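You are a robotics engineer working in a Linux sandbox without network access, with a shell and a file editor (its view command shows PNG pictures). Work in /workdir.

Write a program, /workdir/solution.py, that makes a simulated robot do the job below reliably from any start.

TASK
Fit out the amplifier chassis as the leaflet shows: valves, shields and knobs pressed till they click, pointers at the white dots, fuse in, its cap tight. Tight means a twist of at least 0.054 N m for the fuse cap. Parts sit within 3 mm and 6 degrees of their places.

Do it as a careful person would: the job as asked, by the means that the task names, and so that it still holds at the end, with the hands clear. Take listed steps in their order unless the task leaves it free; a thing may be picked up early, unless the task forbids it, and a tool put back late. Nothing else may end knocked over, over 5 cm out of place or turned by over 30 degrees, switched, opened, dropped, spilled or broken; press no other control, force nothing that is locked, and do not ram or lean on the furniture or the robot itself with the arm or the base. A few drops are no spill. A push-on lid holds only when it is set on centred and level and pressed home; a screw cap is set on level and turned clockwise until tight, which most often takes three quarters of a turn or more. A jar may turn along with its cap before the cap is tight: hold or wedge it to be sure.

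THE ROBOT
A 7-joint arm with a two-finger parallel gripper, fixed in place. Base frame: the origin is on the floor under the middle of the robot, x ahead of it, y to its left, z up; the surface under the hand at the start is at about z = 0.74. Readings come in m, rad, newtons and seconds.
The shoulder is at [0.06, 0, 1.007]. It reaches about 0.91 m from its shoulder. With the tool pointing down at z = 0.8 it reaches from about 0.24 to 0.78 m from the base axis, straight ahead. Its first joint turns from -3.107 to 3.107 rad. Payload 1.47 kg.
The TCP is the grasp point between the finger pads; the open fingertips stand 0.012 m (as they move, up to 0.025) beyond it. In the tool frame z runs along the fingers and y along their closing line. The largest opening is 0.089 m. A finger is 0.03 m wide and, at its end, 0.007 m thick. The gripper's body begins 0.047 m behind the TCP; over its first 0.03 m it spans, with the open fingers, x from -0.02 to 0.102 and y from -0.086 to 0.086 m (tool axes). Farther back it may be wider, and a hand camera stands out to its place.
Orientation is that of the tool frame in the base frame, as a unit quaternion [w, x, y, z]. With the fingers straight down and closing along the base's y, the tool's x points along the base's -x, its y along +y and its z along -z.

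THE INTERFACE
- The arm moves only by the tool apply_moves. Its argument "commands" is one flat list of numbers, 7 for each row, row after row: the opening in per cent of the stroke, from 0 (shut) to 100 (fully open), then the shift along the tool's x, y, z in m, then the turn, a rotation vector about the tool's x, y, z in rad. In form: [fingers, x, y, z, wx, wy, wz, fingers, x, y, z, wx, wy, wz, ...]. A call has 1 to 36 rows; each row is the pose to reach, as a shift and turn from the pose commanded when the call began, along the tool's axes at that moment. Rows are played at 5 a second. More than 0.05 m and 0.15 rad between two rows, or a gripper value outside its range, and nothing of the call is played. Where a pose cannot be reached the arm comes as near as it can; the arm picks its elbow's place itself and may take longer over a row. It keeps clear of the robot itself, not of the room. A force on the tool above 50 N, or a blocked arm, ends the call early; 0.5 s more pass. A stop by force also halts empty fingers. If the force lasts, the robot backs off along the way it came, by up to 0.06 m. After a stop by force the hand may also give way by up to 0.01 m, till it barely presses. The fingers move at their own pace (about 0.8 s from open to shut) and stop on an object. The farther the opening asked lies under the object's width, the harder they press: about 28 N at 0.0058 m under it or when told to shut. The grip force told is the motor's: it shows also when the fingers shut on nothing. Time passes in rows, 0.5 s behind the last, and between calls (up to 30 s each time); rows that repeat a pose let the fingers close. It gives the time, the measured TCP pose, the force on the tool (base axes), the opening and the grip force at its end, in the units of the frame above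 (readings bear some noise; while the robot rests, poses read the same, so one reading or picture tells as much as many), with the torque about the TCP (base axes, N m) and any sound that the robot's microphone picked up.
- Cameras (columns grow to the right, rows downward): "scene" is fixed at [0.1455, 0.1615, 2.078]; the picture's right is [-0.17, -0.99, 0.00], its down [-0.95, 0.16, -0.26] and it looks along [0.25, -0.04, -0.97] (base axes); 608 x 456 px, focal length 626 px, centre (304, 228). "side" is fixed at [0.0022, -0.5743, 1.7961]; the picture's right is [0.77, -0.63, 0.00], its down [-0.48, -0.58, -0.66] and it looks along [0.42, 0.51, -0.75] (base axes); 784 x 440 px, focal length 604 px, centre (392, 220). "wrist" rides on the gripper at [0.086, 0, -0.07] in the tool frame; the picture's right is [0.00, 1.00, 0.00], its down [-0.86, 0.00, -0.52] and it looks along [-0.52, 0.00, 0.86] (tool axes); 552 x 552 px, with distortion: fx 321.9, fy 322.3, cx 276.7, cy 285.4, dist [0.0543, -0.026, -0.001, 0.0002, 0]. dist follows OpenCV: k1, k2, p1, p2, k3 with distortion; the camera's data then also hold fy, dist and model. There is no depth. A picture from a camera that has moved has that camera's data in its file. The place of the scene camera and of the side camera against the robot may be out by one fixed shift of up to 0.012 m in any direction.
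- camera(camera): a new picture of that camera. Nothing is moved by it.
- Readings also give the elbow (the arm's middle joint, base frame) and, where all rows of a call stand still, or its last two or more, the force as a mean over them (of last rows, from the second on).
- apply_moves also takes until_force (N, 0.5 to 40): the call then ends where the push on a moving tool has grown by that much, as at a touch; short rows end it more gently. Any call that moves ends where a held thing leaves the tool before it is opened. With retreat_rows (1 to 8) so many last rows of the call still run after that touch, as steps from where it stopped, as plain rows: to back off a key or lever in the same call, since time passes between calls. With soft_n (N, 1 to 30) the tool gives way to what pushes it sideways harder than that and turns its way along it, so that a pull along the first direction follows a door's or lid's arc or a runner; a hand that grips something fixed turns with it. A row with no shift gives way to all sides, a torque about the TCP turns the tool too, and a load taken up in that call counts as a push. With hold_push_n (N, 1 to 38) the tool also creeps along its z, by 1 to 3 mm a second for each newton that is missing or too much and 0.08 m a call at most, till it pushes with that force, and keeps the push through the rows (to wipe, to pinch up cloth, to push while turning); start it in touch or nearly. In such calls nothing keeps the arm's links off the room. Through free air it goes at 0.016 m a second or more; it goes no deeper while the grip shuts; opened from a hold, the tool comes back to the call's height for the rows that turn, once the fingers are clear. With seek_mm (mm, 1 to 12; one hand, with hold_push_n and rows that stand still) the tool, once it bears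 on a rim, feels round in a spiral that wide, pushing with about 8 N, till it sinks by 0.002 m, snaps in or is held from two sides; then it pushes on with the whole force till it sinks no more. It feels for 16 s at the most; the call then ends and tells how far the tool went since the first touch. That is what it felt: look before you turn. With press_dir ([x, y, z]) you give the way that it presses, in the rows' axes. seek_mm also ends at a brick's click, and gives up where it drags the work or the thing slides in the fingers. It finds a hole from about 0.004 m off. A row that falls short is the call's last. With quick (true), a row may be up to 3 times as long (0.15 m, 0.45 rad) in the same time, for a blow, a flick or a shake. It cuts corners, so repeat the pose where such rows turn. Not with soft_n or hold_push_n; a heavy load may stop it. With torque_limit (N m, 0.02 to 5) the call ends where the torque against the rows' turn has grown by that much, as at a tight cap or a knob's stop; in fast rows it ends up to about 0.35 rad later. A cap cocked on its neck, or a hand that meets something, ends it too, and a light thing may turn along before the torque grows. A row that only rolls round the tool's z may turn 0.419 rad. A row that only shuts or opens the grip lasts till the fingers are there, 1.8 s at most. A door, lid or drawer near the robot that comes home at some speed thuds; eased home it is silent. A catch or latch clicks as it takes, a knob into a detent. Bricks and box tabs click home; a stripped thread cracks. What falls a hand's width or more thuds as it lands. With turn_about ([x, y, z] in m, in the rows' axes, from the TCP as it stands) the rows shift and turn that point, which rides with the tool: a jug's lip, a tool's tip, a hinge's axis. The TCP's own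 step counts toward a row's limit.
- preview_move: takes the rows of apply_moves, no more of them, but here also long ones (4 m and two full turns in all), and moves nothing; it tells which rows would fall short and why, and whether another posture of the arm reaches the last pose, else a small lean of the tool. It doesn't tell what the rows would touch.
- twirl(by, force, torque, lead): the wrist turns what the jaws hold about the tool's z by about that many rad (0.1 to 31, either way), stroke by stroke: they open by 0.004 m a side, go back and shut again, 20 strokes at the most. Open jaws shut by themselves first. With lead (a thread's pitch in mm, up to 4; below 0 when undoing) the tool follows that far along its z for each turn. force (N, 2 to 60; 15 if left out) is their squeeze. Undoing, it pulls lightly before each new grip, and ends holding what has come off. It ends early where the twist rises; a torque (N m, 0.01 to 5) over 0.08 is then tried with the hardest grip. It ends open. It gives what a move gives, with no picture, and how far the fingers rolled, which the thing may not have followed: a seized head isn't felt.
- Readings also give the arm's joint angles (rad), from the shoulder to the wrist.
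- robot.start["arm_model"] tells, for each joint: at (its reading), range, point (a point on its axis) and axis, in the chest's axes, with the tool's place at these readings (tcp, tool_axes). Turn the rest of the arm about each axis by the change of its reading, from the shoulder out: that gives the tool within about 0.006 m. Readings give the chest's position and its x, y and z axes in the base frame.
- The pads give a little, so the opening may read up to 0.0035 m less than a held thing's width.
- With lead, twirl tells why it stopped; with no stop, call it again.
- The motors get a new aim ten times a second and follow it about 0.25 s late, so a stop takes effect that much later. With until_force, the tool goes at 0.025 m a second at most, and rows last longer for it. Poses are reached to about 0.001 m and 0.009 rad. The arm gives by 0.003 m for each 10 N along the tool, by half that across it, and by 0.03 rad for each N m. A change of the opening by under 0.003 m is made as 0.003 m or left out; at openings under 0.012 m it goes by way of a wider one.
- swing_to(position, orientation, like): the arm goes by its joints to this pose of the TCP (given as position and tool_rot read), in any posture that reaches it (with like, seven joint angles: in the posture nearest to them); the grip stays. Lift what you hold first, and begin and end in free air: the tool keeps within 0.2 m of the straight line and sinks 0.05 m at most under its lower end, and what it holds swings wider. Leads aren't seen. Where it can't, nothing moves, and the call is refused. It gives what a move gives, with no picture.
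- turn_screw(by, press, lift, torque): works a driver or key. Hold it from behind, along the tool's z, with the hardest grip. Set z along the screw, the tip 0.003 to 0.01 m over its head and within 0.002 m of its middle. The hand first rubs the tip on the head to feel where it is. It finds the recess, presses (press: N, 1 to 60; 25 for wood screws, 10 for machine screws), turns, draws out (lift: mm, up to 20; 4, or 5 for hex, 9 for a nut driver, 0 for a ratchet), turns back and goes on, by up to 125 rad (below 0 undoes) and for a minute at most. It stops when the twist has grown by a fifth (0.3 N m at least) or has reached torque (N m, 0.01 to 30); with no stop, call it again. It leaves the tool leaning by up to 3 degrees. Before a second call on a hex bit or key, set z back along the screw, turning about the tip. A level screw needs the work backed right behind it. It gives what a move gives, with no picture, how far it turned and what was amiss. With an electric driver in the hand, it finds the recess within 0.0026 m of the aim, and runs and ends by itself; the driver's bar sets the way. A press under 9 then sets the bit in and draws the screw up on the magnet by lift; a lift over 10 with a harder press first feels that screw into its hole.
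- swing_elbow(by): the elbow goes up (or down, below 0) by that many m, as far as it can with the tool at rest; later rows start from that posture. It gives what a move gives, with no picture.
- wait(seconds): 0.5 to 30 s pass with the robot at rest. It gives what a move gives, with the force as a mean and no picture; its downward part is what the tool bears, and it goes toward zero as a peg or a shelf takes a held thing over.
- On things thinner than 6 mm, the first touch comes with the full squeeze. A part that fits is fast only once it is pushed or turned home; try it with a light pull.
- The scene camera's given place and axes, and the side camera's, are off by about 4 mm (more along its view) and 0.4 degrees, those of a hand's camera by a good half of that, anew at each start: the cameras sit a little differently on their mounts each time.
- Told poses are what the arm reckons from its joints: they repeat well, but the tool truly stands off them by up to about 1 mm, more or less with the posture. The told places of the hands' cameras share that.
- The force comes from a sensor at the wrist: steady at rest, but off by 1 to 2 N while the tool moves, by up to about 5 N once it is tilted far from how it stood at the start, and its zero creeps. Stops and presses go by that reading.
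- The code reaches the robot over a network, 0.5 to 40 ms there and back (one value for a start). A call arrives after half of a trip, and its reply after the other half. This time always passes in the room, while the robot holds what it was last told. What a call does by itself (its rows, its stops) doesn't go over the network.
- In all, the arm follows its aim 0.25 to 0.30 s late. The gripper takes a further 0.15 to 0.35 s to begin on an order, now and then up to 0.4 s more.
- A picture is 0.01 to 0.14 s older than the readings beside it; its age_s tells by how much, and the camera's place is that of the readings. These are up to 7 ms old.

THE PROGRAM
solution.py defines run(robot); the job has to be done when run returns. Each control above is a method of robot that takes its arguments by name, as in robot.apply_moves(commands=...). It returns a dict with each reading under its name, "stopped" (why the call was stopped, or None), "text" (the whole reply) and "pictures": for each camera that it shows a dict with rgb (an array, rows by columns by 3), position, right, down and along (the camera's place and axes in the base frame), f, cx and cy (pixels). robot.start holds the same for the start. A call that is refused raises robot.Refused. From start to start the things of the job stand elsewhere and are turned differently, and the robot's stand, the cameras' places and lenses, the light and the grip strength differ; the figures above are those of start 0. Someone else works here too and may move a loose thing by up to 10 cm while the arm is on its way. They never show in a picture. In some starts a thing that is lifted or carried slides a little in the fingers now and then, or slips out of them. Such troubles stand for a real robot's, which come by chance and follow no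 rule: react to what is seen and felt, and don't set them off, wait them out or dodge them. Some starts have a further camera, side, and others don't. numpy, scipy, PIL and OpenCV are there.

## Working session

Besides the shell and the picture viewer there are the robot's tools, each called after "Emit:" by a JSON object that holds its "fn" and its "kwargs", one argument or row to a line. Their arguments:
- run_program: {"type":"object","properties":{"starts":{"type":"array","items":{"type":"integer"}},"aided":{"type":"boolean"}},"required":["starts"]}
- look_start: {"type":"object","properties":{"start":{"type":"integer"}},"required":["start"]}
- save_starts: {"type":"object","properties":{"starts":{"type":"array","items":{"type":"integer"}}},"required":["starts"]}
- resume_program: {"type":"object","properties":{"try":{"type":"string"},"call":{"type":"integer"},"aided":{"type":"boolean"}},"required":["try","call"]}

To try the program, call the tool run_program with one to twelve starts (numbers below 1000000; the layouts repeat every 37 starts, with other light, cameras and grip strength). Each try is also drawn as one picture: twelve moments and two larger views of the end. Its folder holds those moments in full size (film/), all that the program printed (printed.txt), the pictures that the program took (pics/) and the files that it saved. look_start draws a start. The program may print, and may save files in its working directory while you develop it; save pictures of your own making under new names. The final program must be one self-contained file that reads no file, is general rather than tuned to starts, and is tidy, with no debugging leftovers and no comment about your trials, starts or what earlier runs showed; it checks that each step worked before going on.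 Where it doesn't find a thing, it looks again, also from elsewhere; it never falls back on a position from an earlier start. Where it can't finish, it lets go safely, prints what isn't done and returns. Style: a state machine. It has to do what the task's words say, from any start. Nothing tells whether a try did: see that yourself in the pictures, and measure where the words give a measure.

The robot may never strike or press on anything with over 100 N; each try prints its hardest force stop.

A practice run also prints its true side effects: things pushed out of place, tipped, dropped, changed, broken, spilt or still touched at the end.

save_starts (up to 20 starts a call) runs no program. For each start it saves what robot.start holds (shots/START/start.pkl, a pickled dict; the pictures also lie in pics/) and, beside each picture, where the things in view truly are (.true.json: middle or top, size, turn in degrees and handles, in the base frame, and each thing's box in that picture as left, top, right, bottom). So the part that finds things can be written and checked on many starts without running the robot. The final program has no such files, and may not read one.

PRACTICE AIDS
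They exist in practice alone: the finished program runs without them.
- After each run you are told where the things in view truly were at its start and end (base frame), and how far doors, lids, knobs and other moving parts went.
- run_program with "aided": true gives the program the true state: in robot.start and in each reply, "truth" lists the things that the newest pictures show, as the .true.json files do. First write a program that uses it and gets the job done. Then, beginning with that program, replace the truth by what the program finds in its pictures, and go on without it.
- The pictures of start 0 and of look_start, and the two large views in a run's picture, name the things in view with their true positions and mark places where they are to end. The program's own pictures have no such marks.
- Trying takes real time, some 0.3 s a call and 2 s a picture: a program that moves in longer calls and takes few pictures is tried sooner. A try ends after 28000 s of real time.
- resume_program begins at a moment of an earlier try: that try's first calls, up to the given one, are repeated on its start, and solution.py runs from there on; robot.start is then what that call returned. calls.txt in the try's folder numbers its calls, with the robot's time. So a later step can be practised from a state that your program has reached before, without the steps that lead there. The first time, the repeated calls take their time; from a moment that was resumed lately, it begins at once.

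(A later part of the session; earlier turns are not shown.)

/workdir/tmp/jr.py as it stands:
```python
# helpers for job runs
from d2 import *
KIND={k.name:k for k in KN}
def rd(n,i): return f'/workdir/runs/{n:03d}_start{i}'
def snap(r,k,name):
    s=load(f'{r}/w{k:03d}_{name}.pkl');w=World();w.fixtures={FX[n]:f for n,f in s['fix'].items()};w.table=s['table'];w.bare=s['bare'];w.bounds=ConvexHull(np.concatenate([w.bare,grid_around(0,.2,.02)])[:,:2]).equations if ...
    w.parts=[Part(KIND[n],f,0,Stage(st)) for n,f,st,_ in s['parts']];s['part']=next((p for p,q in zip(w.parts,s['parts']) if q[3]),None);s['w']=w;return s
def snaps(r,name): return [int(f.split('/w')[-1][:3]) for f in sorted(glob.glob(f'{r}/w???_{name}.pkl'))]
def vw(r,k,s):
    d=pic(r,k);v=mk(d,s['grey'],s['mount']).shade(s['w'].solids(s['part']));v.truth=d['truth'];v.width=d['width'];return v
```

View /workdir/runs/026_start231/film.png

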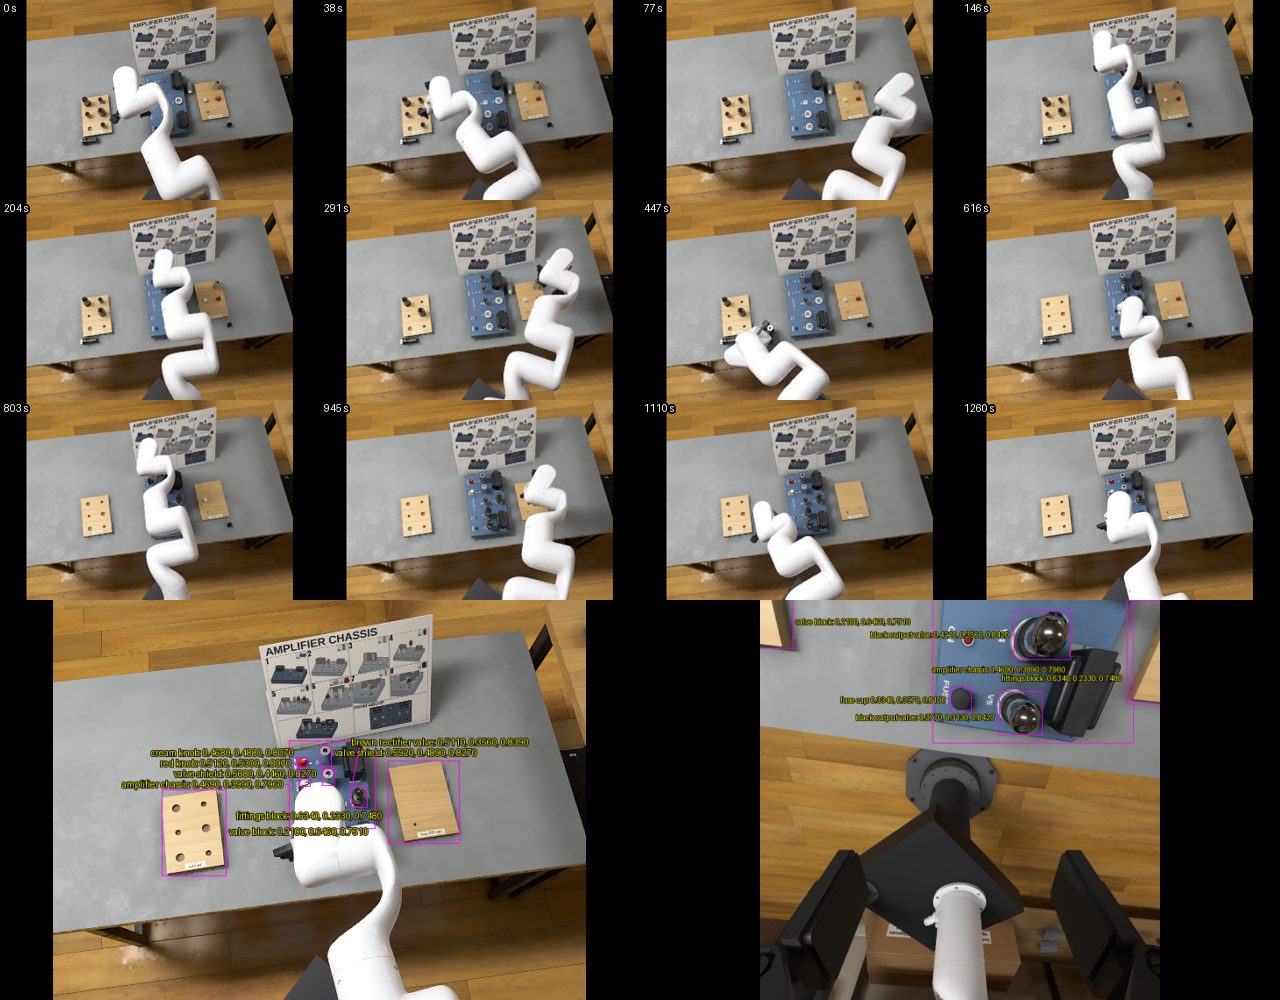

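Emit:
{"fn": "run_program", "kwargs": {
  "starts": [235,236,237,238,239,240,241]
}}

```text
start 235: the program ran to its end; ended at 1278 s after 673 calls; force stops 0; side effects: none; picture: runs/027_start235/film.png
truly, at the start (base frame, m): amplifier chassis middle [0.29, 0.441, 0.796], turned -120.0 degrees; amplifier fuse middle [0.407, 0.219, 0.761], turned -45.0 degrees; small valve middle [0.233, 0.673, 0.75], turned 38.0 degrees; small valve middle [0.074, 0.654, 0.784], turned -45.0 degrees; small valve middle [0.102, 0.508, 0.75], turned 110.0 degrees; valve shield middle [0.496, 0.309, 0.787], turned -45.0 degrees; valve shield middle [0.546, 0.26, 0.787], turned -45.0 degrees; black output valve middle [0.12, 0.7, 0.795], turned -45.0 degrees; black output valve middle [-0.031, 0.588, 0.756], turned 167.0 degrees; brown rectifier valve middle [0.124, 0.605, 0.792], turned -45.0 degrees; red knob middle [0.5, 0.214, 0.766], turned 5.0 degrees; cream knob middle [0.415, 0.304, 0.751], turned -146.0 degrees; fuse cap middle [0.404, 0.17, 0.767], turned 177.0 degrees; fittings block middle [0.475, 0.238, 0.748], turned -45.0 degrees; valve block middle [0.099, 0.629, 0.751], turned -45.0 degrees
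truly, at the end (base frame, m): amplifier chassis middle [0.29, 0.441, 0.796], turned -120.0 degrees; small valve middle [0.285, 0.444, 0.825], turned 168.0 degrees; small valve middle [0.346, 0.549, 0.825], turned -160.0 degrees; small valve middle [0.315, 0.497, 0.825], turned 155.0 degrees; valve shield middle [0.346, 0.549, 0.827], turned 176.0 degrees; valve shield middle [0.315, 0.497, 0.827], turned 116.0 degrees; black output valve middle [0.257, 0.387, 0.842], turned 180.0 degrees; black output valve middle [0.225, 0.333, 0.842], turned 15.0 degrees; brown rectifier valve middle [0.342, 0.41, 0.839], turned -120.0 degrees; red knob middle [0.295, 0.578, 0.807], turned -122.0 degrees; cream knob middle [0.265, 0.526, 0.807], turned -124.0 degrees; fuse cap middle [0.171, 0.364, 0.81], turned 106.0 degrees; valve block middle [0.099, 0.629, 0.751], turned -45.0 degrees; fittings block middle [0.475, 0.238, 0.748], turned -45.0 degrees
Done: the small valve at V1.
Done: the small valve at V2.
Done: the small valve at V3.
Done: the shield at V1.
Done: the shield at V2.
Done: the brown valve at V6.
Done: the black valve at V4.
Done: the black valve at V5.
Done: the red knob at VOLUME.
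Done: the cream knob at TONE.
Done: the fuse at FUSE.
pick: the fuse cap is not where it was seen
The fuse cap is not where it was; looking for it.
Done: the fuse cap at FUSE.

start 236: the program ran to its end; ended at 1384 s after 709 calls; force stops 0; side effects: none; picture: runs/027_start236/film.png
truly, at the start (base frame, m): amplifier chassis middle [0.429, 0.455, 0.796], turned -135.0 degrees; amplifier fuse middle [0.565, 0.215, 0.761], turned -42.0 degrees; small valve middle [0.381, 0.64, 0.75], turned 48.0 degrees; small valve middle [0.217, 0.653, 0.784], turned -50.0 degrees; small valve middle [0.275, 0.546, 0.751], turned -133.0 degrees; valve shield middle [0.641, 0.488, 0.754], turned 95.0 degrees; valve shield middle [0.701, 0.264, 0.787], turned -42.0 degrees; black output valve middle [0.267, 0.694, 0.795], turned -50.0 degrees; black output valve middle [0.167, 0.611, 0.795], turned -50.0 degrees; brown rectifier valve middle [0.262, 0.599, 0.792], turned -50.0 degrees; red knob middle [0.658, 0.215, 0.766], turned 8.0 degrees; cream knob middle [0.606, 0.261, 0.766], turned -112.0 degrees; fuse cap middle [0.635, 0.075, 0.751], turned -105.0 degrees; fittings block middle [0.632, 0.238, 0.748], turned -42.0 degrees
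truly, at the end (base frame, m): amplifier chassis middle [0.429, 0.455, 0.796], turned -135.0 degrees; small valve middle [0.425, 0.46, 0.825], turned 15.0 degrees; small valve middle [0.512, 0.545, 0.825], turned -95.0 degrees; small valve middle [0.468, 0.503, 0.825], turned 118.0 degrees; valve shield middle [0.468, 0.503, 0.827], turned 1.0 degrees; valve shield middle [0.512, 0.545, 0.827], turned -130.0 degrees; black output valve middle [0.338, 0.368, 0.842], turned 154.0 degrees; black output valve middle [0.383, 0.413, 0.842], turned -135.0 degrees; brown rectifier valve middle [0.471, 0.413, 0.839], turned -136.0 degrees; red knob middle [0.471, 0.587, 0.807], turned -140.0 degrees; cream knob middle [0.428, 0.544, 0.807], turned -133.0 degrees; fuse cap middle [0.294, 0.413, 0.81], turned -47.0 degrees; valve block middle [0.24, 0.626, 0.751], turned -50.0 degrees
Done: the small valve at V1.
Done: the small valve at V2.
pick: the small valve is not where it was seen
The small valve is not where it was; looking for it.
Done: the small valve at V3.
Done: the shield at V1.
Done: the shield at V2.
Done: the brown valve at V6.
Done: the black valve at V4.
Done: the black valve at V5.
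Done: the red knob at VOLUME.
Done: the cream knob at TONE.
Done: the fuse at FUSE.
Done: the fuse cap at FUSE.

start 237: the program ran to its end; ended at 1003 s after 535 calls; force stops 0; side effects: none; picture: runs/027_start237/film.png
truly, at the start (base frame, m): amplifier chassis middle [0.398, 0.429, 0.796], turned -140.0 degrees; amplifier fuse middle [0.551, 0.22, 0.761], turned -45.0 degrees; small valve middle [0.357, 0.619, 0.751], turned 38.0 degrees; small valve middle [0.198, 0.672, 0.784], turned -41.0 degrees; small valve middle [0.209, 0.577, 0.784], turned -41.0 degrees; valve shield middle [0.642, 0.309, 0.787], turned -45.0 degrees; valve shield middle [0.691, 0.259, 0.787], turned -45.0 degrees; black output valve middle [0.24, 0.721, 0.795], turned -41.0 degrees; black output valve middle [0.156, 0.622, 0.795], turned -41.0 degrees; brown rectifier valve middle [0.251, 0.626, 0.792], turned -41.0 degrees; red knob middle [0.645, 0.214, 0.766], turned 5.0 degrees; cream knob middle [0.596, 0.263, 0.766], turned -115.0 degrees; fuse cap middle [0.548, 0.175, 0.767], turned -16.0 degrees; fittings block middle [0.62, 0.238, 0.748], turned -45.0 degrees
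truly, at the end (base frame, m): amplifier chassis middle [0.398, 0.429, 0.796], turned -140.0 degrees; small valve middle [0.394, 0.433, 0.825], turned 102.0 degrees; small valve middle [0.441, 0.473, 0.825], turned 180.0 degrees; small valve middle [0.488, 0.512, 0.825], turned -170.0 degrees; valve shield middle [0.487, 0.512, 0.827], turned -145.0 degrees; valve shield middle [0.441, 0.473, 0.827], turned -151.0 degrees; black output valve middle [0.301, 0.348, 0.842], turned -39.0 degrees; black output valve middle [0.349, 0.389, 0.842], turned -140.0 degrees; brown rectifier valve middle [0.437, 0.383, 0.839], turned -140.0 degrees; red knob middle [0.45, 0.556, 0.807], turned -139.0 degrees; cream knob middle [0.403, 0.517, 0.807], turned -140.0 degrees; fuse cap middle [0.261, 0.396, 0.81], turned -143.0 degrees; valve block middle [0.225, 0.649, 0.751], turned -41.0 degrees
Done: the small valve at V1.
Done: the small valve at V2.
Done: the small valve at V3.
Done: the shield at V1.
Done: the shield at V2.
Done: the brown valve at V6.
Done: the black valve at V4.
Done: the black valve at V5.
Done: the red knob at VOLUME.
Done: the cream knob at TONE.
Done: the fuse at FUSE.
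Done: the fuse cap at FUSE.

start 238: the program ran to its end; ended at 1377 s after 713 calls; force stops 0; side effects: none; picture: runs/027_start238/film.png
truly, at the start (base frame, m): amplifier chassis middle [0.455, 0.502, 0.796], turned -46.0 degrees; amplifier fuse middle [0.539, 0.25, 0.761], turned -48.0 degrees; small valve middle [0.331, 0.673, 0.751], turned -125.0 degrees; small valve middle [0.18, 0.689, 0.784], turned -45.0 degrees; small valve middle [0.239, 0.576, 0.751], turned -133.0 degrees; valve shield middle [0.634, 0.334, 0.787], turned -48.0 degrees; valve shield middle [0.722, 0.311, 0.754], turned -137.0 degrees; black output valve middle [0.226, 0.735, 0.795], turned -45.0 degrees; black output valve middle [0.06, 0.658, 0.756], turned 165.0 degrees; brown rectifier valve middle [0.23, 0.64, 0.792], turned -45.0 degrees; red knob middle [0.632, 0.239, 0.766], turned 2.0 degrees; cream knob middle [0.585, 0.291, 0.766], turned -118.0 degrees; fuse cap middle [0.538, 0.176, 0.751], turned 21.0 degrees; valve block middle [0.205, 0.665, 0.751], turned -45.0 degrees
truly, at the end (base frame, m): amplifier chassis middle [0.455, 0.502, 0.796], turned -46.0 degrees; small valve middle [0.45, 0.497, 0.825], turned -60.0 degrees; small valve middle [0.366, 0.585, 0.825], turned -85.0 degrees; small valve middle [0.408, 0.541, 0.825], turned -72.0 degrees; valve shield middle [0.366, 0.585, 0.827], turned 22.0 degrees; valve shield middle [0.408, 0.541, 0.827], turned -92.0 degrees; black output valve middle [0.497, 0.454, 0.842], turned 31.0 degrees; black output valve middle [0.54, 0.409, 0.842], turned -151.0 degrees; brown rectifier valve middle [0.498, 0.543, 0.839], turned -45.0 degrees; red knob middle [0.324, 0.545, 0.807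], turned -45.0 degrees; cream knob middle [0.366, 0.501, 0.807], turned -47.0 degrees; fuse cap middle [0.496, 0.366, 0.81], turned 27.0 degrees; fittings block middle [0.609, 0.265, 0.748], turned -48.0 degrees
Done: the small valve at V1.
Done: the small valve at V2.
Done: the small valve at V3.
insert: stopped in row 4: the held thing left the tool; the commanded pose is now the measured one
Done: the shield at V1.
Done: the shield at V2.
Done: the brown valve at V6.
Done: the black valve at V4.
Done: the black valve at V5.
Done: the red knob at VOLUME.
Done: the cream knob at TONE.
Done: the fuse at FUSE.
Done: the fuse cap at FUSE.

start 239: the program ran to its end; ended at 1194 s after 634 calls; force stops 0; side effects: none; picture: runs/027_start239/film.png
truly, at the start (base frame, m): amplifier chassis middle [0.485, 0.0, 0.796], turned -90.0 degrees; amplifier fuse middle [0.424, -0.27, 0.761], turned -81.0 degrees; small valve middle [0.592, 0.216, 0.751], turned -16.0 degrees; small valve middle [0.467, 0.323, 0.784], turned -91.0 degrees; small valve middle [0.391, 0.202, 0.751], turned 159.0 degrees; valve shield middle [0.525, -0.202, 0.764], turned 99.0 degrees; valve shield middle [0.56, -0.319, 0.787], turned -81.0 degrees; black output valve middle [0.648, 0.282, 0.755], turned -96.0 degrees; black output valve middle [0.402, 0.324, 0.795], turned -91.0 degrees; brown rectifier valve middle [0.466, 0.253, 0.792], turned -91.0 degrees; red knob middle [0.496, -0.329, 0.766], turned -31.0 degrees; cream knob middle [0.485, -0.26, 0.766], turned -151.0 degrees; fuse cap middle [0.382, -0.346, 0.751], turned -159.0 degrees; amplifier leaflet middle [0.768, -0.056, 0.873], turned -74.0 degrees; fittings block middle [0.491, -0.295, 0.748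], turned -81.0 degrees; valve block middle [0.467, 0.288, 0.751], turned -91.0 degrees
truly, at the end (base frame, m): amplifier chassis middle [0.485, 0.0, 0.796], turned -90.0 degrees; small valve middle [0.479, 0.0, 0.825], turned -44.0 degrees; small valve middle [0.479, 0.122, 0.826], turned -130.0 degrees; small valve middle [0.479, 0.061, 0.825], turned -115.0 degrees; valve shield middle [0.479, 0.061, 0.827], turned -24.0 degrees; valve shield middle [0.479, 0.122, 0.827], turned 110.0 degrees; black output valve middle [0.483, -0.126, 0.842], turned -16.0 degrees; black output valve middle [0.483, -0.063, 0.842], turned -90.0 degrees; brown rectifier valve middle [0.545, 0.0, 0.839], turned -90.0 degrees; red knob middle [0.421, 0.122, 0.807], turned -90.0 degrees; cream knob middle [0.421, 0.061, 0.807], turned -93.0 degrees; fuse cap middle [0.421, -0.126, 0.81], turned 164.0 degrees; fittings block middle [0.491, -0.295, 0.748], turned -81.0 degrees; amplifier leaflet middle [0.768, -0.056, 0.873], turned -74.0 degrees
Done: the small valve at V1.
Done: the small valve at V2.
Done: the small valve at V3.
Done: the shield at V1.
Done: the shield at V2.
Done: the brown valve at V6.
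Done: the black valve at V4.
Done: the black valve at V5.
Done: the red knob at VOLUME.
Done: the cream knob at TONE.
Done: the fuse at FUSE.
Done: the fuse cap at FUSE.

start 240: the program ran to its end; ended at 1777 s after 882 calls; force stops 0; side effects: va shield0 on the floor; picture: runs/027_start240/film.png
truly, at the start (base frame, m): amplifier chassis middle [0.377, 0.388, 0.796], turned -131.0 degrees; amplifier fuse middle [0.519, 0.175, 0.761], turned -45.0 degrees; small valve middle [0.32, 0.586, 0.751], turned -134.0 degrees; small valve middle [0.173, 0.642, 0.784], turned -44.0 degrees; small valve middle [0.178, 0.546, 0.784], turned -44.0 degrees; valve shield middle [0.631, 0.343, 0.754], turned 68.0 degrees; valve shield middle [0.658, 0.216, 0.787], turned -45.0 degrees; black output valve middle [0.218, 0.688, 0.795], turned -44.0 degrees; black output valve middle [0.056, 0.61, 0.756], turned 146.0 degrees; brown rectifier valve middle [0.223, 0.593, 0.792], turned -44.0 degrees; red knob middle [0.612, 0.169, 0.766], turned 5.0 degrees; cream knob middle [0.519, 0.27, 0.751], turned -138.0 degrees; fuse cap middle [0.568, 0.126, 0.767], turned -45.0 degrees; fittings block middle [0.587, 0.194, 0.748], turned -45.0 degrees; amplifier leaflet middle [0.591, 0.692, 0.873], turned -53.0 degrees
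truly, at the end (base frame, m): 
Done: the small valve at V1.
Done: the small valve at V2.
Done: the small valve at V3.
Done: the shield at V1.
pick: the shield is not where it was seen
set_down: stopped in row 4: the held thing left the tool; the commanded pose is now the measured one
set_down: stopped in row 5: the held thing left the tool; the commanded pose is now the measured one
choose: no shield was found
choose: no shield was found
The shield is not where it was; looking for it.
The shield is not where it was; looking for it.
choose: no shield was found
Not done: the shield at V2.
Not done: the brown valve at V6.
Not done: the black valve at V4.
Not done: the black valve at V5.
Not done: the red knob at VOLUME.
Not done: the cream knob at TONE.
Not done: the fuse at FUSE.
Not done: the fuse cap at FUSE.

start 241: the program ran to its end; ended at 1264 s after 658 calls; force stops 1, the hardest at 50 N; side effects: none; picture: runs/027_start241/film.png
truly, at the start (base frame, m): amplifier chassis middle [0.361, 0.33, 0.796], turned -119.0 degrees; amplifier fuse middle [0.489, 0.162, 0.761], turned -52.0 degrees; small valve middle [0.278, 0.561, 0.751], turned 48.0 degrees; small valve middle [0.133, 0.59, 0.784], turned -47.0 degrees; small valve middle [0.198, 0.465, 0.751], turned -135.0 degrees; valve shield middle [0.683, 0.353, 0.754], turned 33.0 degrees; valve shield middle [0.632, 0.186, 0.787], turned -52.0 degrees; black output valve middle [0.18, 0.635, 0.795], turned -47.0 degrees; black output valve middle [0.046, 0.452, 0.756], turned -141.0 degrees; brown rectifier valve middle [0.181, 0.539, 0.792], turned -47.0 degrees; red knob middle [0.581, 0.146, 0.766], turned -2.0 degrees; cream knob middle [0.538, 0.201, 0.766],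 turned -122.0 degrees; fuse cap middle [0.431, 0.092, 0.751], turned -149.0 degrees; fittings block middle [0.56, 0.173, 0.748], turned -52.0 degrees
truly, at the end (base frame, m): amplifier chassis middle [0.361, 0.33, 0.796], turned -119.0 degrees; small valve middle [0.356, 0.332, 0.826], turned 167.0 degrees; small valve middle [0.416, 0.439, 0.825], turned -160.0 degrees; small valve middle [0.386, 0.386, 0.825], turned 151.0 degrees; valve shield middle [0.386, 0.386, 0.827], turned -172.0 degrees; valve shield middle [0.416, 0.439, 0.827], turned 179.0 degrees; black output valve middle [0.329, 0.276, 0.842], turned -119.0 degrees; black output valve middle [0.298, 0.22, 0.842], turned 123.0 degrees; brown rectifier valve middle [0.414, 0.3, 0.839], turned -119.0 degrees; red knob middle [0.365, 0.467, 0.807], turned -120.0 degrees; cream knob middle [0.335, 0.414, 0.807], turned -119.0 degrees; fuse cap middle [0.244, 0.251, 0.81], turned -96.0 degrees; valve block middle [0.157, 0.565, 0.751], turned -47.0 degrees; fittings block middle [0.56, 0.173, 0.748], turned -52.0 degrees
Done: the small valve at V1.
Done: the small valve at V2.
Done: the small valve at V3.
Done: the shield at V1.
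Done: the shield at V2.
Done: the brown valve at V6.
Done: the black valve at V4.
Done: the black valve at V5.
pick: the red knob is not where it was seen
The red knob is not where it was; looking for it.
Done: the red knob at VOLUME.
Done: the cream knob at TONE.
Done: the fuse at FUSE.
Done: the fuse cap at FUSE.
```

View /workdir/runs/027_start240/film.png

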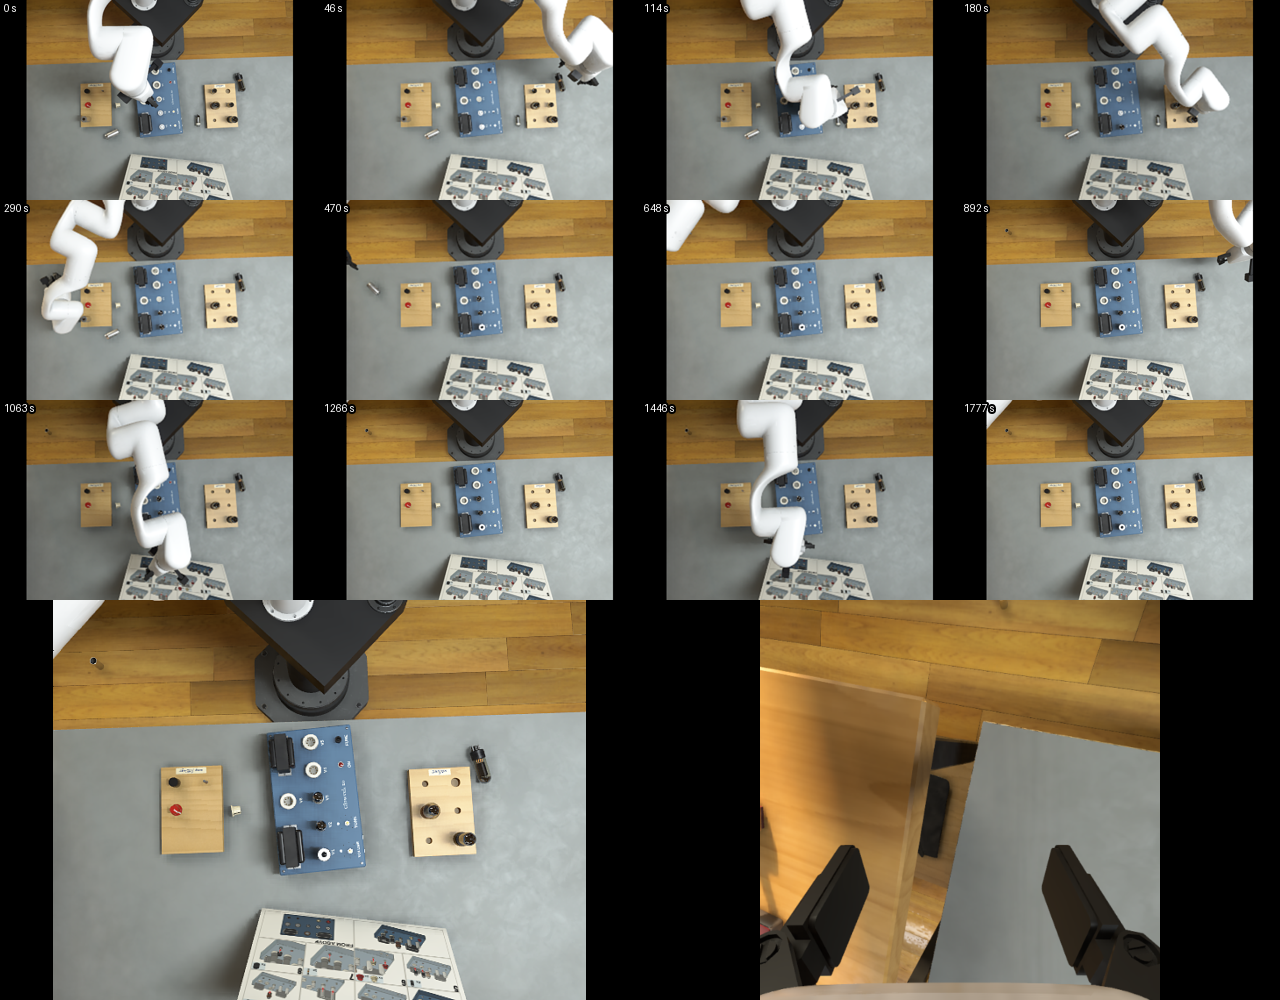

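```bash
cd /workdir
cat tmp/pl.py; head -c 1200 runs/027_start240/calls.txt; echo; grep -n "left the tool" runs/027_start240/calls.txt | cut -c1-300; ls runs/027_start240/pics | wc -l
```

```text
# helpers for plain runs (pics/ only)
from jr import *
import json,os,pickle
def pics(r): return sorted(int(os.path.basename(f).split('_')[0]) for f in glob.glob(r+'/pics/*_wrist.json'))
def pj(r,k): return json.load(open(f'{r}/pics/{k:03d}_wrist.json'))
def pp(r,k): return dict(pj(r,k),rgb=cv2.imread(f'{r}/pics/{k:03d}_wrist.png')[...,::-1].copy())
def prj(d,P):
    v=np.array(P)-d['position'];z=v@d['along'];x=np.array([v@d['right'],v@d['down']])/z;r2=x@x;x=x*(1+d['dist'][0]*r2+d['dist'][1]*r2*r2)
    return x*d['f']+(d['cx'],d['cy']),z,norm(v)
def crops(r,P,ks,half=40,sc=2,cols=8,out='a.png'):
    T=[]
    for k in ks:
        d=pp(r,k);(u,v),z,n=prj(d,P);im=cv2.getRectSubPix(d['rgb'],(2*half,2*half),(float(u),float(v)));im=cv2.resize(im,None,fx=sc,fy=sc,interpolation=cv2.INTER_CUBIC)
        cv2.putText(im,str(k),(2,12),0,.45,(255,255,0));T.append(im[...,::-1])
    while len(T)%cols: T.append(T[0]*0)
    if os.path.exists(out): os.remove(out)
    cv2.imwrite(out,np.vstack([np.hstack(T[i:i+cols]) for i in range(0,len(T),cols)]))
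def near(r,P,lo=0,hi=9999,dist=.3):
    o=[]
    for k in pics(r):
        (u,v),z,n=prj(pj(r,k),P)
        if lo<=k<=hi and z>0 and n<dist and 20<u<530 and 20<v<500: o.append(k)
    return o
1 0.1 s camera
2 0.1 s camera
3 3.5 s apply_moves
4 3.5 s camera
5 5.5 s apply_moves
6 5.5 s camera
7 7.3 s apply_moves
8 7.3 s camera
9 9.1 s apply_moves
10 9.1 s camera
11 10.9 s apply_moves
12 11.0 s camera
13 12.8 s apply_moves
14 12.8 s camera
15 13.2 s camera
16 26.9 s apply_moves
17 26.9 s camera
18 30.9 s apply_moves
19 34.3 s apply_moves
20 34.3 s camera
21 36.3 s apply_moves
22 36.4 s camera
23 39.6 s apply_moves
24 39.6 s camera
25 42.3 s apply_moves
26 43.5 s swing_to
27 43.5 s camera
28 46.0 s apply_moves
29 46.0 s camera
30 49.8 s apply_moves
31 49.9 s camera
32 52.9 s apply_moves
33 52.9 s camera
34 55.3 s apply_moves
35 55.3 s camera
36 58.9 s apply_moves
37 62.1 s apply_moves
38 62.1 s camera
39 63.9 s apply_moves
40 63.9 s camera
41 67.7 s apply_moves
42 67.8 s camera
43 69.8 s apply_moves
44 69.8 s camera
45 72.1 s apply_moves
46 72.2 s camera
47 74.9 s apply_moves
48 75.0 s camera
49 77.4 s apply_moves
50 78.6 s swing_to
51 78.6 s camera
52 80.7 s apply_moves
53 80.7 s camera
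54 113.9 s apply_moves
55 113.9 s camera
56 115.8 s apply_moves
57 115.8 s camera
58 120.1 s apply_moves
59 123.4 s apply_moves
60 123.4 s camera
61 124.7 s apply_moves
62 127.3 s apply_mov
618
```

```bash
cd /workdir && ls src && awk '$2>370 && $2<660' runs/027_start240/calls.txt | awk '{printf "%s:%s:%s  ", $1,$2,substr($4,1,3)}' | fold -w 220; echo; grep -n "def set_down" -A75 src/*.py | cut -d- -f3- | cut -c1-170
```

```text
a_base.py
b_shapes.py
c_vision.py
d_world.py
e_arm.py
f_plan.py
g_grip.py
h_eyes.py
i_job.py
190:371.3:app  191:372.7:swi  192:374.2:app  193:374.2:cam  194:376.0:app  195:378.8:app  196:381.6:app  197:383.0:app  198:383.9:app  199:385.9:app  200:387.9:app  201:389.5:app  202:390.7:app  203:393.3:app  204:394.3:
app  205:395.1:app  206:395.8:app  207:396.6:app  208:397.4:app  209:398.3:app  210:399.1:app  211:399.9:app  212:400.6:app  213:401.4:app  214:403.2:app  215:403.9:app  216:405.2:app  217:407.0:app  218:407.0:cam  219:4
12.0:app  220:412.0:cam  221:419.4:app  222:421.5:app  223:422.9:swi  224:427.9:app  225:427.9:cam  226:429.3:app  227:431.2:app  228:433.4:app  229:435.1:app  230:436.7:app  231:439.5:app  232:445.9:app  233:446.9:app  
234:449.0:app  235:450.6:app  236:452.4:app  237:453.9:app  238:456.9:app  239:459.9:app  240:459.9:cam  241:463.3:app  242:466.2:app  243:466.3:cam  244:469.5:app  245:472.3:app  246:473.7:swi  247:478.7:app  248:478.7:
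cam  249:480.6:app  250:483.8:app  251:486.8:app  252:488.2:swi  253:488.2:cam  254:491.6:app  255:494.6:app  256:494.6:cam  257:498.6:app  258:501.9:app  259:504.8:app  260:509.8:app  261:509.8:cam  262:511.2:app  263:5
13.4:app  264:515.5:app  265:517.2:app  266:519.6:app  267:523.7:app  268:526.6:app  269:528.2:swi  270:531.2:app  271:532.3:app  272:535.1:app  273:537.9:app  274:539.4:swi  275:539.5:cam  276:543.0:app  277:543.0:cam  
278:547.7:app  279:551.6:app  280:551.6:cam  281:555.2:app  282:555.2:cam  283:560.9:app  284:560.9:cam  285:564.7:app  286:567.9:app  287:567.9:cam  288:573.2:app  289:574.6:app  290:579.6:app  291:579.6:cam  292:580.9:
app  293:583.1:app  294:585.6:app  295:587.4:app  296:589.0:app  297:592.3:app  298:593.6:swi  299:597.5:app  300:598.9:app  301:601.7:app  302:604.5:app  303:606.0:swi  304:606.0:cam  305:609.5:app  306:609.5:cam  307:6
14.1:app  308:618.1:app  309:618.1:cam  310:621.5:app  311:621.5:cam  312:626.1:app  313:626.1:cam  314:629.7:app  315:631.0:swi  316:631.0:cam  317:635.5:app  318:639.5:app  319:641.0:swi  320:641.0:cam  321:644.6:app  
322:644.6:cam  323:647.5:app  324:647.6:cam  325:650.9:app  326:650.9:cam  327:653.9:app  328:653.9:cam  329:656.5:app  330:656.5:cam  
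src/i_job.py:149:    def set_down(self):
        """Stands or lays the part on the free spot, to take it again in a better way."""
        arm, part, target = self.arm, self.part, self.plan.put @ self.plan.grip.frame
        self.carry(shift(z=0.015) @ target)
        arm.feel(shift(z=0.008) @ target @ inverse(self.grip.frame))
        if not arm.feel(shift(z=-0.012) @ target @ inverse(self.grip.frame), 2.5, 0.0015):
            raise Trouble('the table was not met')
        self.let_go(self.plan.goal.stage)
        heading, ground = np.arctan2(part.frame[1, 2], part.frame[0, 2]), self.world.ground(part.middle)
        part.frame = pose(ground) if part.upright else lying(self.kind, ground[None], heading)[0]
        return State.INSPECT if self.surveyed else State.SURVEY

    def insert(self):
        """Lowers the part into its seat, hopping about a little if it meets the rim."""
        arm, world, descent = self.arm, self.world, DESCENTS[self.kind]
        spin = inverse(self.plan.goal.frames[0]) @ self.plan.put @ self.plan.grip.frame
        self.carry(world.seat(self.seat, descent.clear + 20) @ spin)
        self.check_chassis()
        closing, height = axis_of(arm.aim, 1), descent.clear
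        arm.sounds = ''
        for aside, across in HOPS:
            hop = pose((aside * np.cross(closing, Z) + across * closing) * descent.hop * MM)
            over, under = (hop @ world.seat(self.seat, level) @ spin @ inverse(self.grip.frame)
                           for level in (height + 4, descent.lowest - 5 * (self.kind in VALVES)))
            if arm.feel(over, GUARD):
                continue
            unloaded = arm.force
            arm.feel(under, 5 if self.kind is CAP else 3, 0.003)
            height = self.height_of(arm.tool @ self.grip.frame)
            low_enough = height < descent.entered and self.kind not in VALVES
            if low_enough or self.sinks(unloaded) or self.is_fast(0.004, GUARD):
                self.let_go(Stage.SET_IN)
                return self.fastening
        raise Trouble(f'the {self.kind.name} would not go in at {self.seat}')

    def align(self):
        """Turns a knob on its shaft till it points at its white dot: before it is pressed, and if need be after."""
        arm, knob, rest = self.arm, self.kind, DESCENTS[self.kind].home + 1
        width, seat = 2 * knob.solids[-1].half[0], self.world.seat(self.seat, rest)
        tool, pressed = self.hover(rest + knob.hold + 2, width, width + 0.02), self.part.stage is Stage.PRESSED
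        for _ in range(5):
            view = self.eyes.glance(self.part)
            seen = settle(knob, seat, [view])
            if not shows_under_hand(seen, view) or norm(place_of(seen.frame) - place_of(seat)) > 3 * MM:
                self.touch_top()
                raise Trouble(f'the {knob.name} was not seen on its shaft')
            error = turn_between(pointing(knob, seen.frame, [view]), seat)[2]
            if abs(error) < np.radians(4 if pressed else 2):
                return self.next_step() if pressed else State.PRESS
            arm.feel(tool)
            arm.jaws(width - 0.004)
            tool = tool @ turn(Z, -error)
            arm.line(tool, torque_limit=0.2)
            arm.jaws(width + 0.016)
            arm.rise(0.025, 0.008)
        raise Trouble(f'the {knob.name} would not point at its dot')

    def press(self):
        """Presses straight down on the part, harder and harder, till it clicks. The fuse only has to be right down."""
        arm, home = self.arm, self.touch_top()

        def is_home():
            return arm.tool[2, 3] < home[2, 3] + 2.5 * MM and ('snap' in arm.sounds or self.kind is FUSE)

        for force in range(6, 10 if self.kind is FUSE else 52, 2):
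            if not is_home():
                self.push(home, force)
        done = is_home()
        self.push(home, 0)
        arm.rise(0.012)
        if not done:
            self.part.stage = Stage.STOOD_UP
            raise Trouble(f'the {self.kind.name} did not go home')
        self.part.stage = Stage.PRESSED
        return State.ALIGN if self.kind in KNOBS else self.next_step()
```

```bash
cd /workdir && grep -n "^def \|^class \|^    def " src/*.py | cut -c1-130 | sed 's#src/##'
```

```text
a_base.py:20:class Trouble(Exception):
a_base.py:24:class NoWay(Trouble):
a_base.py:28:class Rearranged(Trouble):
a_base.py:38:def norm(v):
a_base.py:42:def dot(a, b):
a_base.py:46:def unit(v):
a_base.py:50:def angle_between(a, b):
a_base.py:54:def wrap(angle):
a_base.py:58:def ramp(x, zero, one):
a_base.py:62:def vec(x=0.0, y=0.0, z=0.0):
a_base.py:66:def round_about(count):
a_base.py:70:def combinations(*choices):
a_base.py:75:def pose(position=np.zeros(3), axes=np.eye(3)):
a_base.py:83:def shift(x=0.0, y=0.0, z=0.0):
a_base.py:87:def turn(axis, angle=1.0):
a_base.py:92:def place_of(frame):
a_base.py:96:def axis_of(frame, index=2):
a_base.py:100:def tilt_of(frame):
a_base.py:104:def inverse(frame):
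a_base.py:109:def rotate(frame, vectors):
a_base.py:113:def transform(frame, points):
a_base.py:117:def turn_between(start, end):
a_base.py:123:def nudge(frame, step):
a_base.py:128:def step_between(start, end):
a_base.py:132:def aligned(frame, direction):
a_base.py:139:class Solid:
a_base.py:146:    def box(cls, x, y, z):
a_base.py:151:    def post(cls, low, high, radius):
a_base.py:154:    def at(self, frame):
a_base.py:157:    def corners(self):
a_base.py:160:    def distance(self, points):
a_base.py:167:    def depth(self, eye, rays):
b_shapes.py:7:def spread(weights, count):
b_shapes.py:13:class Lathe:
b_shapes.py:24:    def __init__(self, profile, rings=(), zones=((0, 100, STEEL, 1),), faint=-1):
b_shapes.py:33:    def hides(self, points, eye):
b_shapes.py:38:    def seen_from(self, eye, count):
b_shapes.py:73:    def marks(self, frames, eye, count):
b_shapes.py:91:class Fixture:
b_shapes.py:96:    def __init__(self, name, outlines, patches, solids, fittings=()):
b_shapes.py:106:    def marks(self, frames, eye, count):
b_shapes.py:114:def rectangle(x, y, z):
b_shapes.py:118:def lattice(xs, ys, z):
b_shapes.py:122:def border(x, y, z):
b_shapes.py:127:def on_leaflet(points):
b_shapes.py:131:def socket(inner, outer, height):
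b_shapes.py:136:def block(name, height):
b_shapes.py:144:class Kind:
b_shapes.py:164:    def __post_init__(self):
b_shapes.py:169:def knob(name, tone):
b_shapes.py:250:def fingertip(width):
b_shapes.py:255:def hand_solids(width):
c_vision.py:3:def sample(image, pixels):
c_vision.py:10:def table_colour(pictures):
c_vision.py:21:class View:
c_vision.py:24:    def __init__(self, picture, grey, mount=np.eye(4), hand=()):
c_vision.py:43:    def sort_colours(rgb, grey):
c_vision.py:60:    def eye(self):
c_vision.py:63:    def project(self, points):
c_vision.py:76:    def shade(self, solids):
c_vision.py:91:    def find(self, points):
c_vision.py:97:    def tone_match(self, spots, tones):
c_vision.py:101:    def edge_match(self, points, tangents, blur):
c_vision.py:109:    def edge_offsets(self, points, tangents, reach):
c_vision.py:126:def match(shape, frames, views, blur=0.0, count=96, edges=True):
c_vision.py:140:def fit(shape, frame, views, freedom, reaches=(3, 2, 1.2, 1), mount=None):
c_vision.py:175:def brightness(points, facing, views):
c_vision.py:182:def mouth_match(kind, frame, views):
c_vision.py:194:def pointing(kind, frame, views):
c_vision.py:206:def freedoms(slide=0.0, rise=0.0, lean=0.0, spin=0.0):
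c_vision.py:210:def climb(merit, frame, freedom, rounds=5, tries=120):
d_world.py:7:def best_apart(frames, merits, count, gap, turn_gap):
d_world.py:17:def grid_around(centre, radius, step):
d_world.py:22:class Stage(IntEnum):
d_world.py:33:class Part:
d_world.py:40:    def middle(self):
d_world.py:44:    def upright(self):
d_world.py:48:    def solids(self):
d_world.py:51:    def overlaps(self, solids):
d_world.py:57:def likeness(kind, frames, views, blur=0.0, count=96):
d_world.py:62:def lying(kind, places, headings, slope=0.0):
d_world.py:68:def end_for_end(kind, frame):
d_world.py:72:def about_middle(kind, frame, freedom):
d_world.py:77:def leeway(kind, frame):
d_world.py:85:def settle(kind, frame, views):
d_world.py:93:def shows_under_hand(part, view):
d_world.py:99:def recognise(kind, frame, views):
d_world.py:108:class World:
d_world.py:111:    def __init__(self):
d_world.py:115:    def furniture(self):
d_world.py:118:    def solids(self, without=None):
d_world.py:121:    def gap(self, fixture, places):
d_world.py:128:    def ground(self, places):
d_world.py:134:    def find_fixture(self, fixture, views, centre, radius):
d_world.py:154:    def tell_blocks_apart(self, views):
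d_world.py:165:    def check_furniture(self, views):
d_world.py:174:    def seat(self, name, height=0.0):
d_world.py:178:    def move_chassis(self, frame):
d_world.py:184:    def holes(self, kind):
d_world.py:193:    def map_table(self, views):
d_world.py:202:    def overhang(self, points):
d_world.py:206:    def busy_places(self, places, views):
d_world.py:216:    def candidates(self, kind, places, views):
d_world.py:234:    def fallen_in(self, kind, views):
d_world.py:242:    def missing(self):
d_world.py:247:    def take_in(self, kinds, places, views):
e_arm.py:6:class Kinematics:
e_arm.py:11:    def __init__(self, start):
e_arm.py:19:    def chain(self, joints):
e_arm.py:28:    def solve(self, frames):
e_arm.py:47:    def within_reach(self, frames):
e_arm.py:54:    def links(self, joints):
e_arm.py:60:    def give(self, joints):
e_arm.py:66:    def bearing(self, places):
e_arm.py:69:    def to_polar(self, frame, wrist):
e_arm.py:78:    def from_polar(self, polar):
e_arm.py:84:class Arm:
e_arm.py:87:    def __init__(self, robot):
e_arm.py:92:    def read(self, reply):
e_arm.py:100:    def holding(self):
e_arm.py:103:    def perform(self, control, **arguments):
e_arm.py:109:    def play(self, frames, **options):
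e_arm.py:126:    def line(self, goal, stride=0.02, **options):
e_arm.py:131:    def rise(self, height, stride=0.02):
e_arm.py:134:    def feel(self, goal, force=3.0, stride=0.004):
e_arm.py:138:    def trim(self):
e_arm.py:142:    def jaws(self, opening):
f_plan.py:11:def skin(solid, spacing):
f_plan.py:21:def hand_skin(millimetres):
f_plan.py:26:def hand_points(width):
f_plan.py:31:def part_points(kind):
f_plan.py:35:def gaps(frames, points, solids, far=FAR):
f_plan.py:49:def clearance(frames, points, solids):
f_plan.py:53:def lowest(frames, points):
f_plan.py:57:class Planner:
f_plan.py:60:    def __init__(self, kinematics, world):
f_plan.py:63:    def arm_room(self, joints):
f_plan.py:69:    def ease(self, frames):
f_plan.py:75:    def above(self, frames, points):
f_plan.py:80:    def route(self, start, wrist, goal, points):
f_plan.py:105:    def viewpoint(self, target, direction, start, wrist, without=None, remove=0.2):
g_grip.py:7:class Grip:
g_grip.py:15:    def slant(self):
g_grip.py:19:def side_grips(kind, low, high, radius):
g_grip.py:42:def grips_for(kind):
g_grip.py:54:def levelled(frame):
g_grip.py:60:class Goal:
g_grip.py:70:class Transfer:
g_grip.py:79:class GripPlanner(Planner):
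g_grip.py:82:    def __init__(self, kinematics, world):
g_grip.py:86:    def strain(self, frames, widths, solids, slope=0.45):
g_grip.py:104:    def tool_costs(self, frames, grips, solids, slope=0.45):
g_grip.py:110:    def completed(self, grip, picks, pick_costs, goal, solids):
g_grip.py:117:    def transfer(self, part, seat):
g_grip.py:133:    def way_to_let_go(self, part, grip):
g_grip.py:141:    def free_spot(self, without=None):
g_grip.py:158:    def seat_goal(self, part, seat):
g_grip.py:163:    def resting_goals(self, part):
g_grip.py:171:    def widest(self, tool, grip, part):
g_grip.py:177:    def upright_hand(self, frame, width, part):
g_grip.py:183:    def ways_out(self, part):
g_grip.py:207:    def shove(self, part):
h_eyes.py:6:class Observer:
h_eyes.py:9:    def __init__(self, robot):
h_eyes.py:14:    def travel(self, goal, opening=None, load=np.zeros((0, 3), np.float32)):
h_eyes.py:28:    def approach(self, goal, **options):
h_eyes.py:34:    def raise_elbow(self, points):
h_eyes.py:45:    def picture(self, camera='wrist'):
h_eyes.py:49:    def view(self, picture):
h_eyes.py:53:    def glance(self, without=None):
h_eyes.py:56:    def look_at(self, target, direction, without=None, remove=0.2):
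h_eyes.py:65:    def bearing_of_work(self):
h_eyes.py:75:    def sweep(self, middle, span):
h_eyes.py:87:    def find_furniture(self, span):
h_eyes.py:105:    def views_of_chassis(self):
h_eyes.py:111:    def views_of_block(self, block):
h_eyes.py:116:    def views_around(self, centre, offsets):
h_eyes.py:120:    def locate_chassis(self, views):
h_eyes.py:132:    def survey(self, span):
h_eyes.py:150:    def search(self, centre):
h_eyes.py:157:    def comb(self, start):
h_eyes.py:166:    def inspect(self, part):
i_job.py:7:class State(Enum):
i_job.py:24:def backed_off(tool, height):
i_job.py:31:class Job:
i_job.py:34:    def __init__(self, robot):
i_job.py:42:    def kind(self):
i_job.py:46:    def seat(self):
i_job.py:50:    def fastening(self):
i_job.py:54:    def run(self):
i_job.py:71:    def survey(self):
i_job.py:78:    def choose(self):
i_job.py:90:    def inspect(self):
i_job.py:105:    def search(self):
i_job.py:114:    def shove(self):
i_job.py:126:    def pick(self):
i_job.py:149:    def set_down(self):
i_job.py:161:    def insert(self):
i_job.py:184:    def align(self):
i_job.py:206:    def press(self):
i_job.py:225:    def screw(self):
i_job.py:249:    def recover(self):
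i_job.py:261:    def withdraw(self):
i_job.py:273:    def next_step(self):
i_job.py:280:    def height_of(self, frame):
i_job.py:283:    def way_out(self, tool):
i_job.py:288:    def last_look(self):
i_job.py:301:    def carry(self, frame):
i_job.py:308:    def check_chassis(self):
i_job.py:316:    def let_go(self, stage):
i_job.py:323:    def is_fast(self, height, force):
i_job.py:334:    def sinks(self, unloaded):
i_job.py:350:    def push(self, tool, force):
i_job.py:360:    def hover(self, height, width, opening):
i_job.py:370:    def touch_top(self):
i_job.py:385:def run(robot):
```

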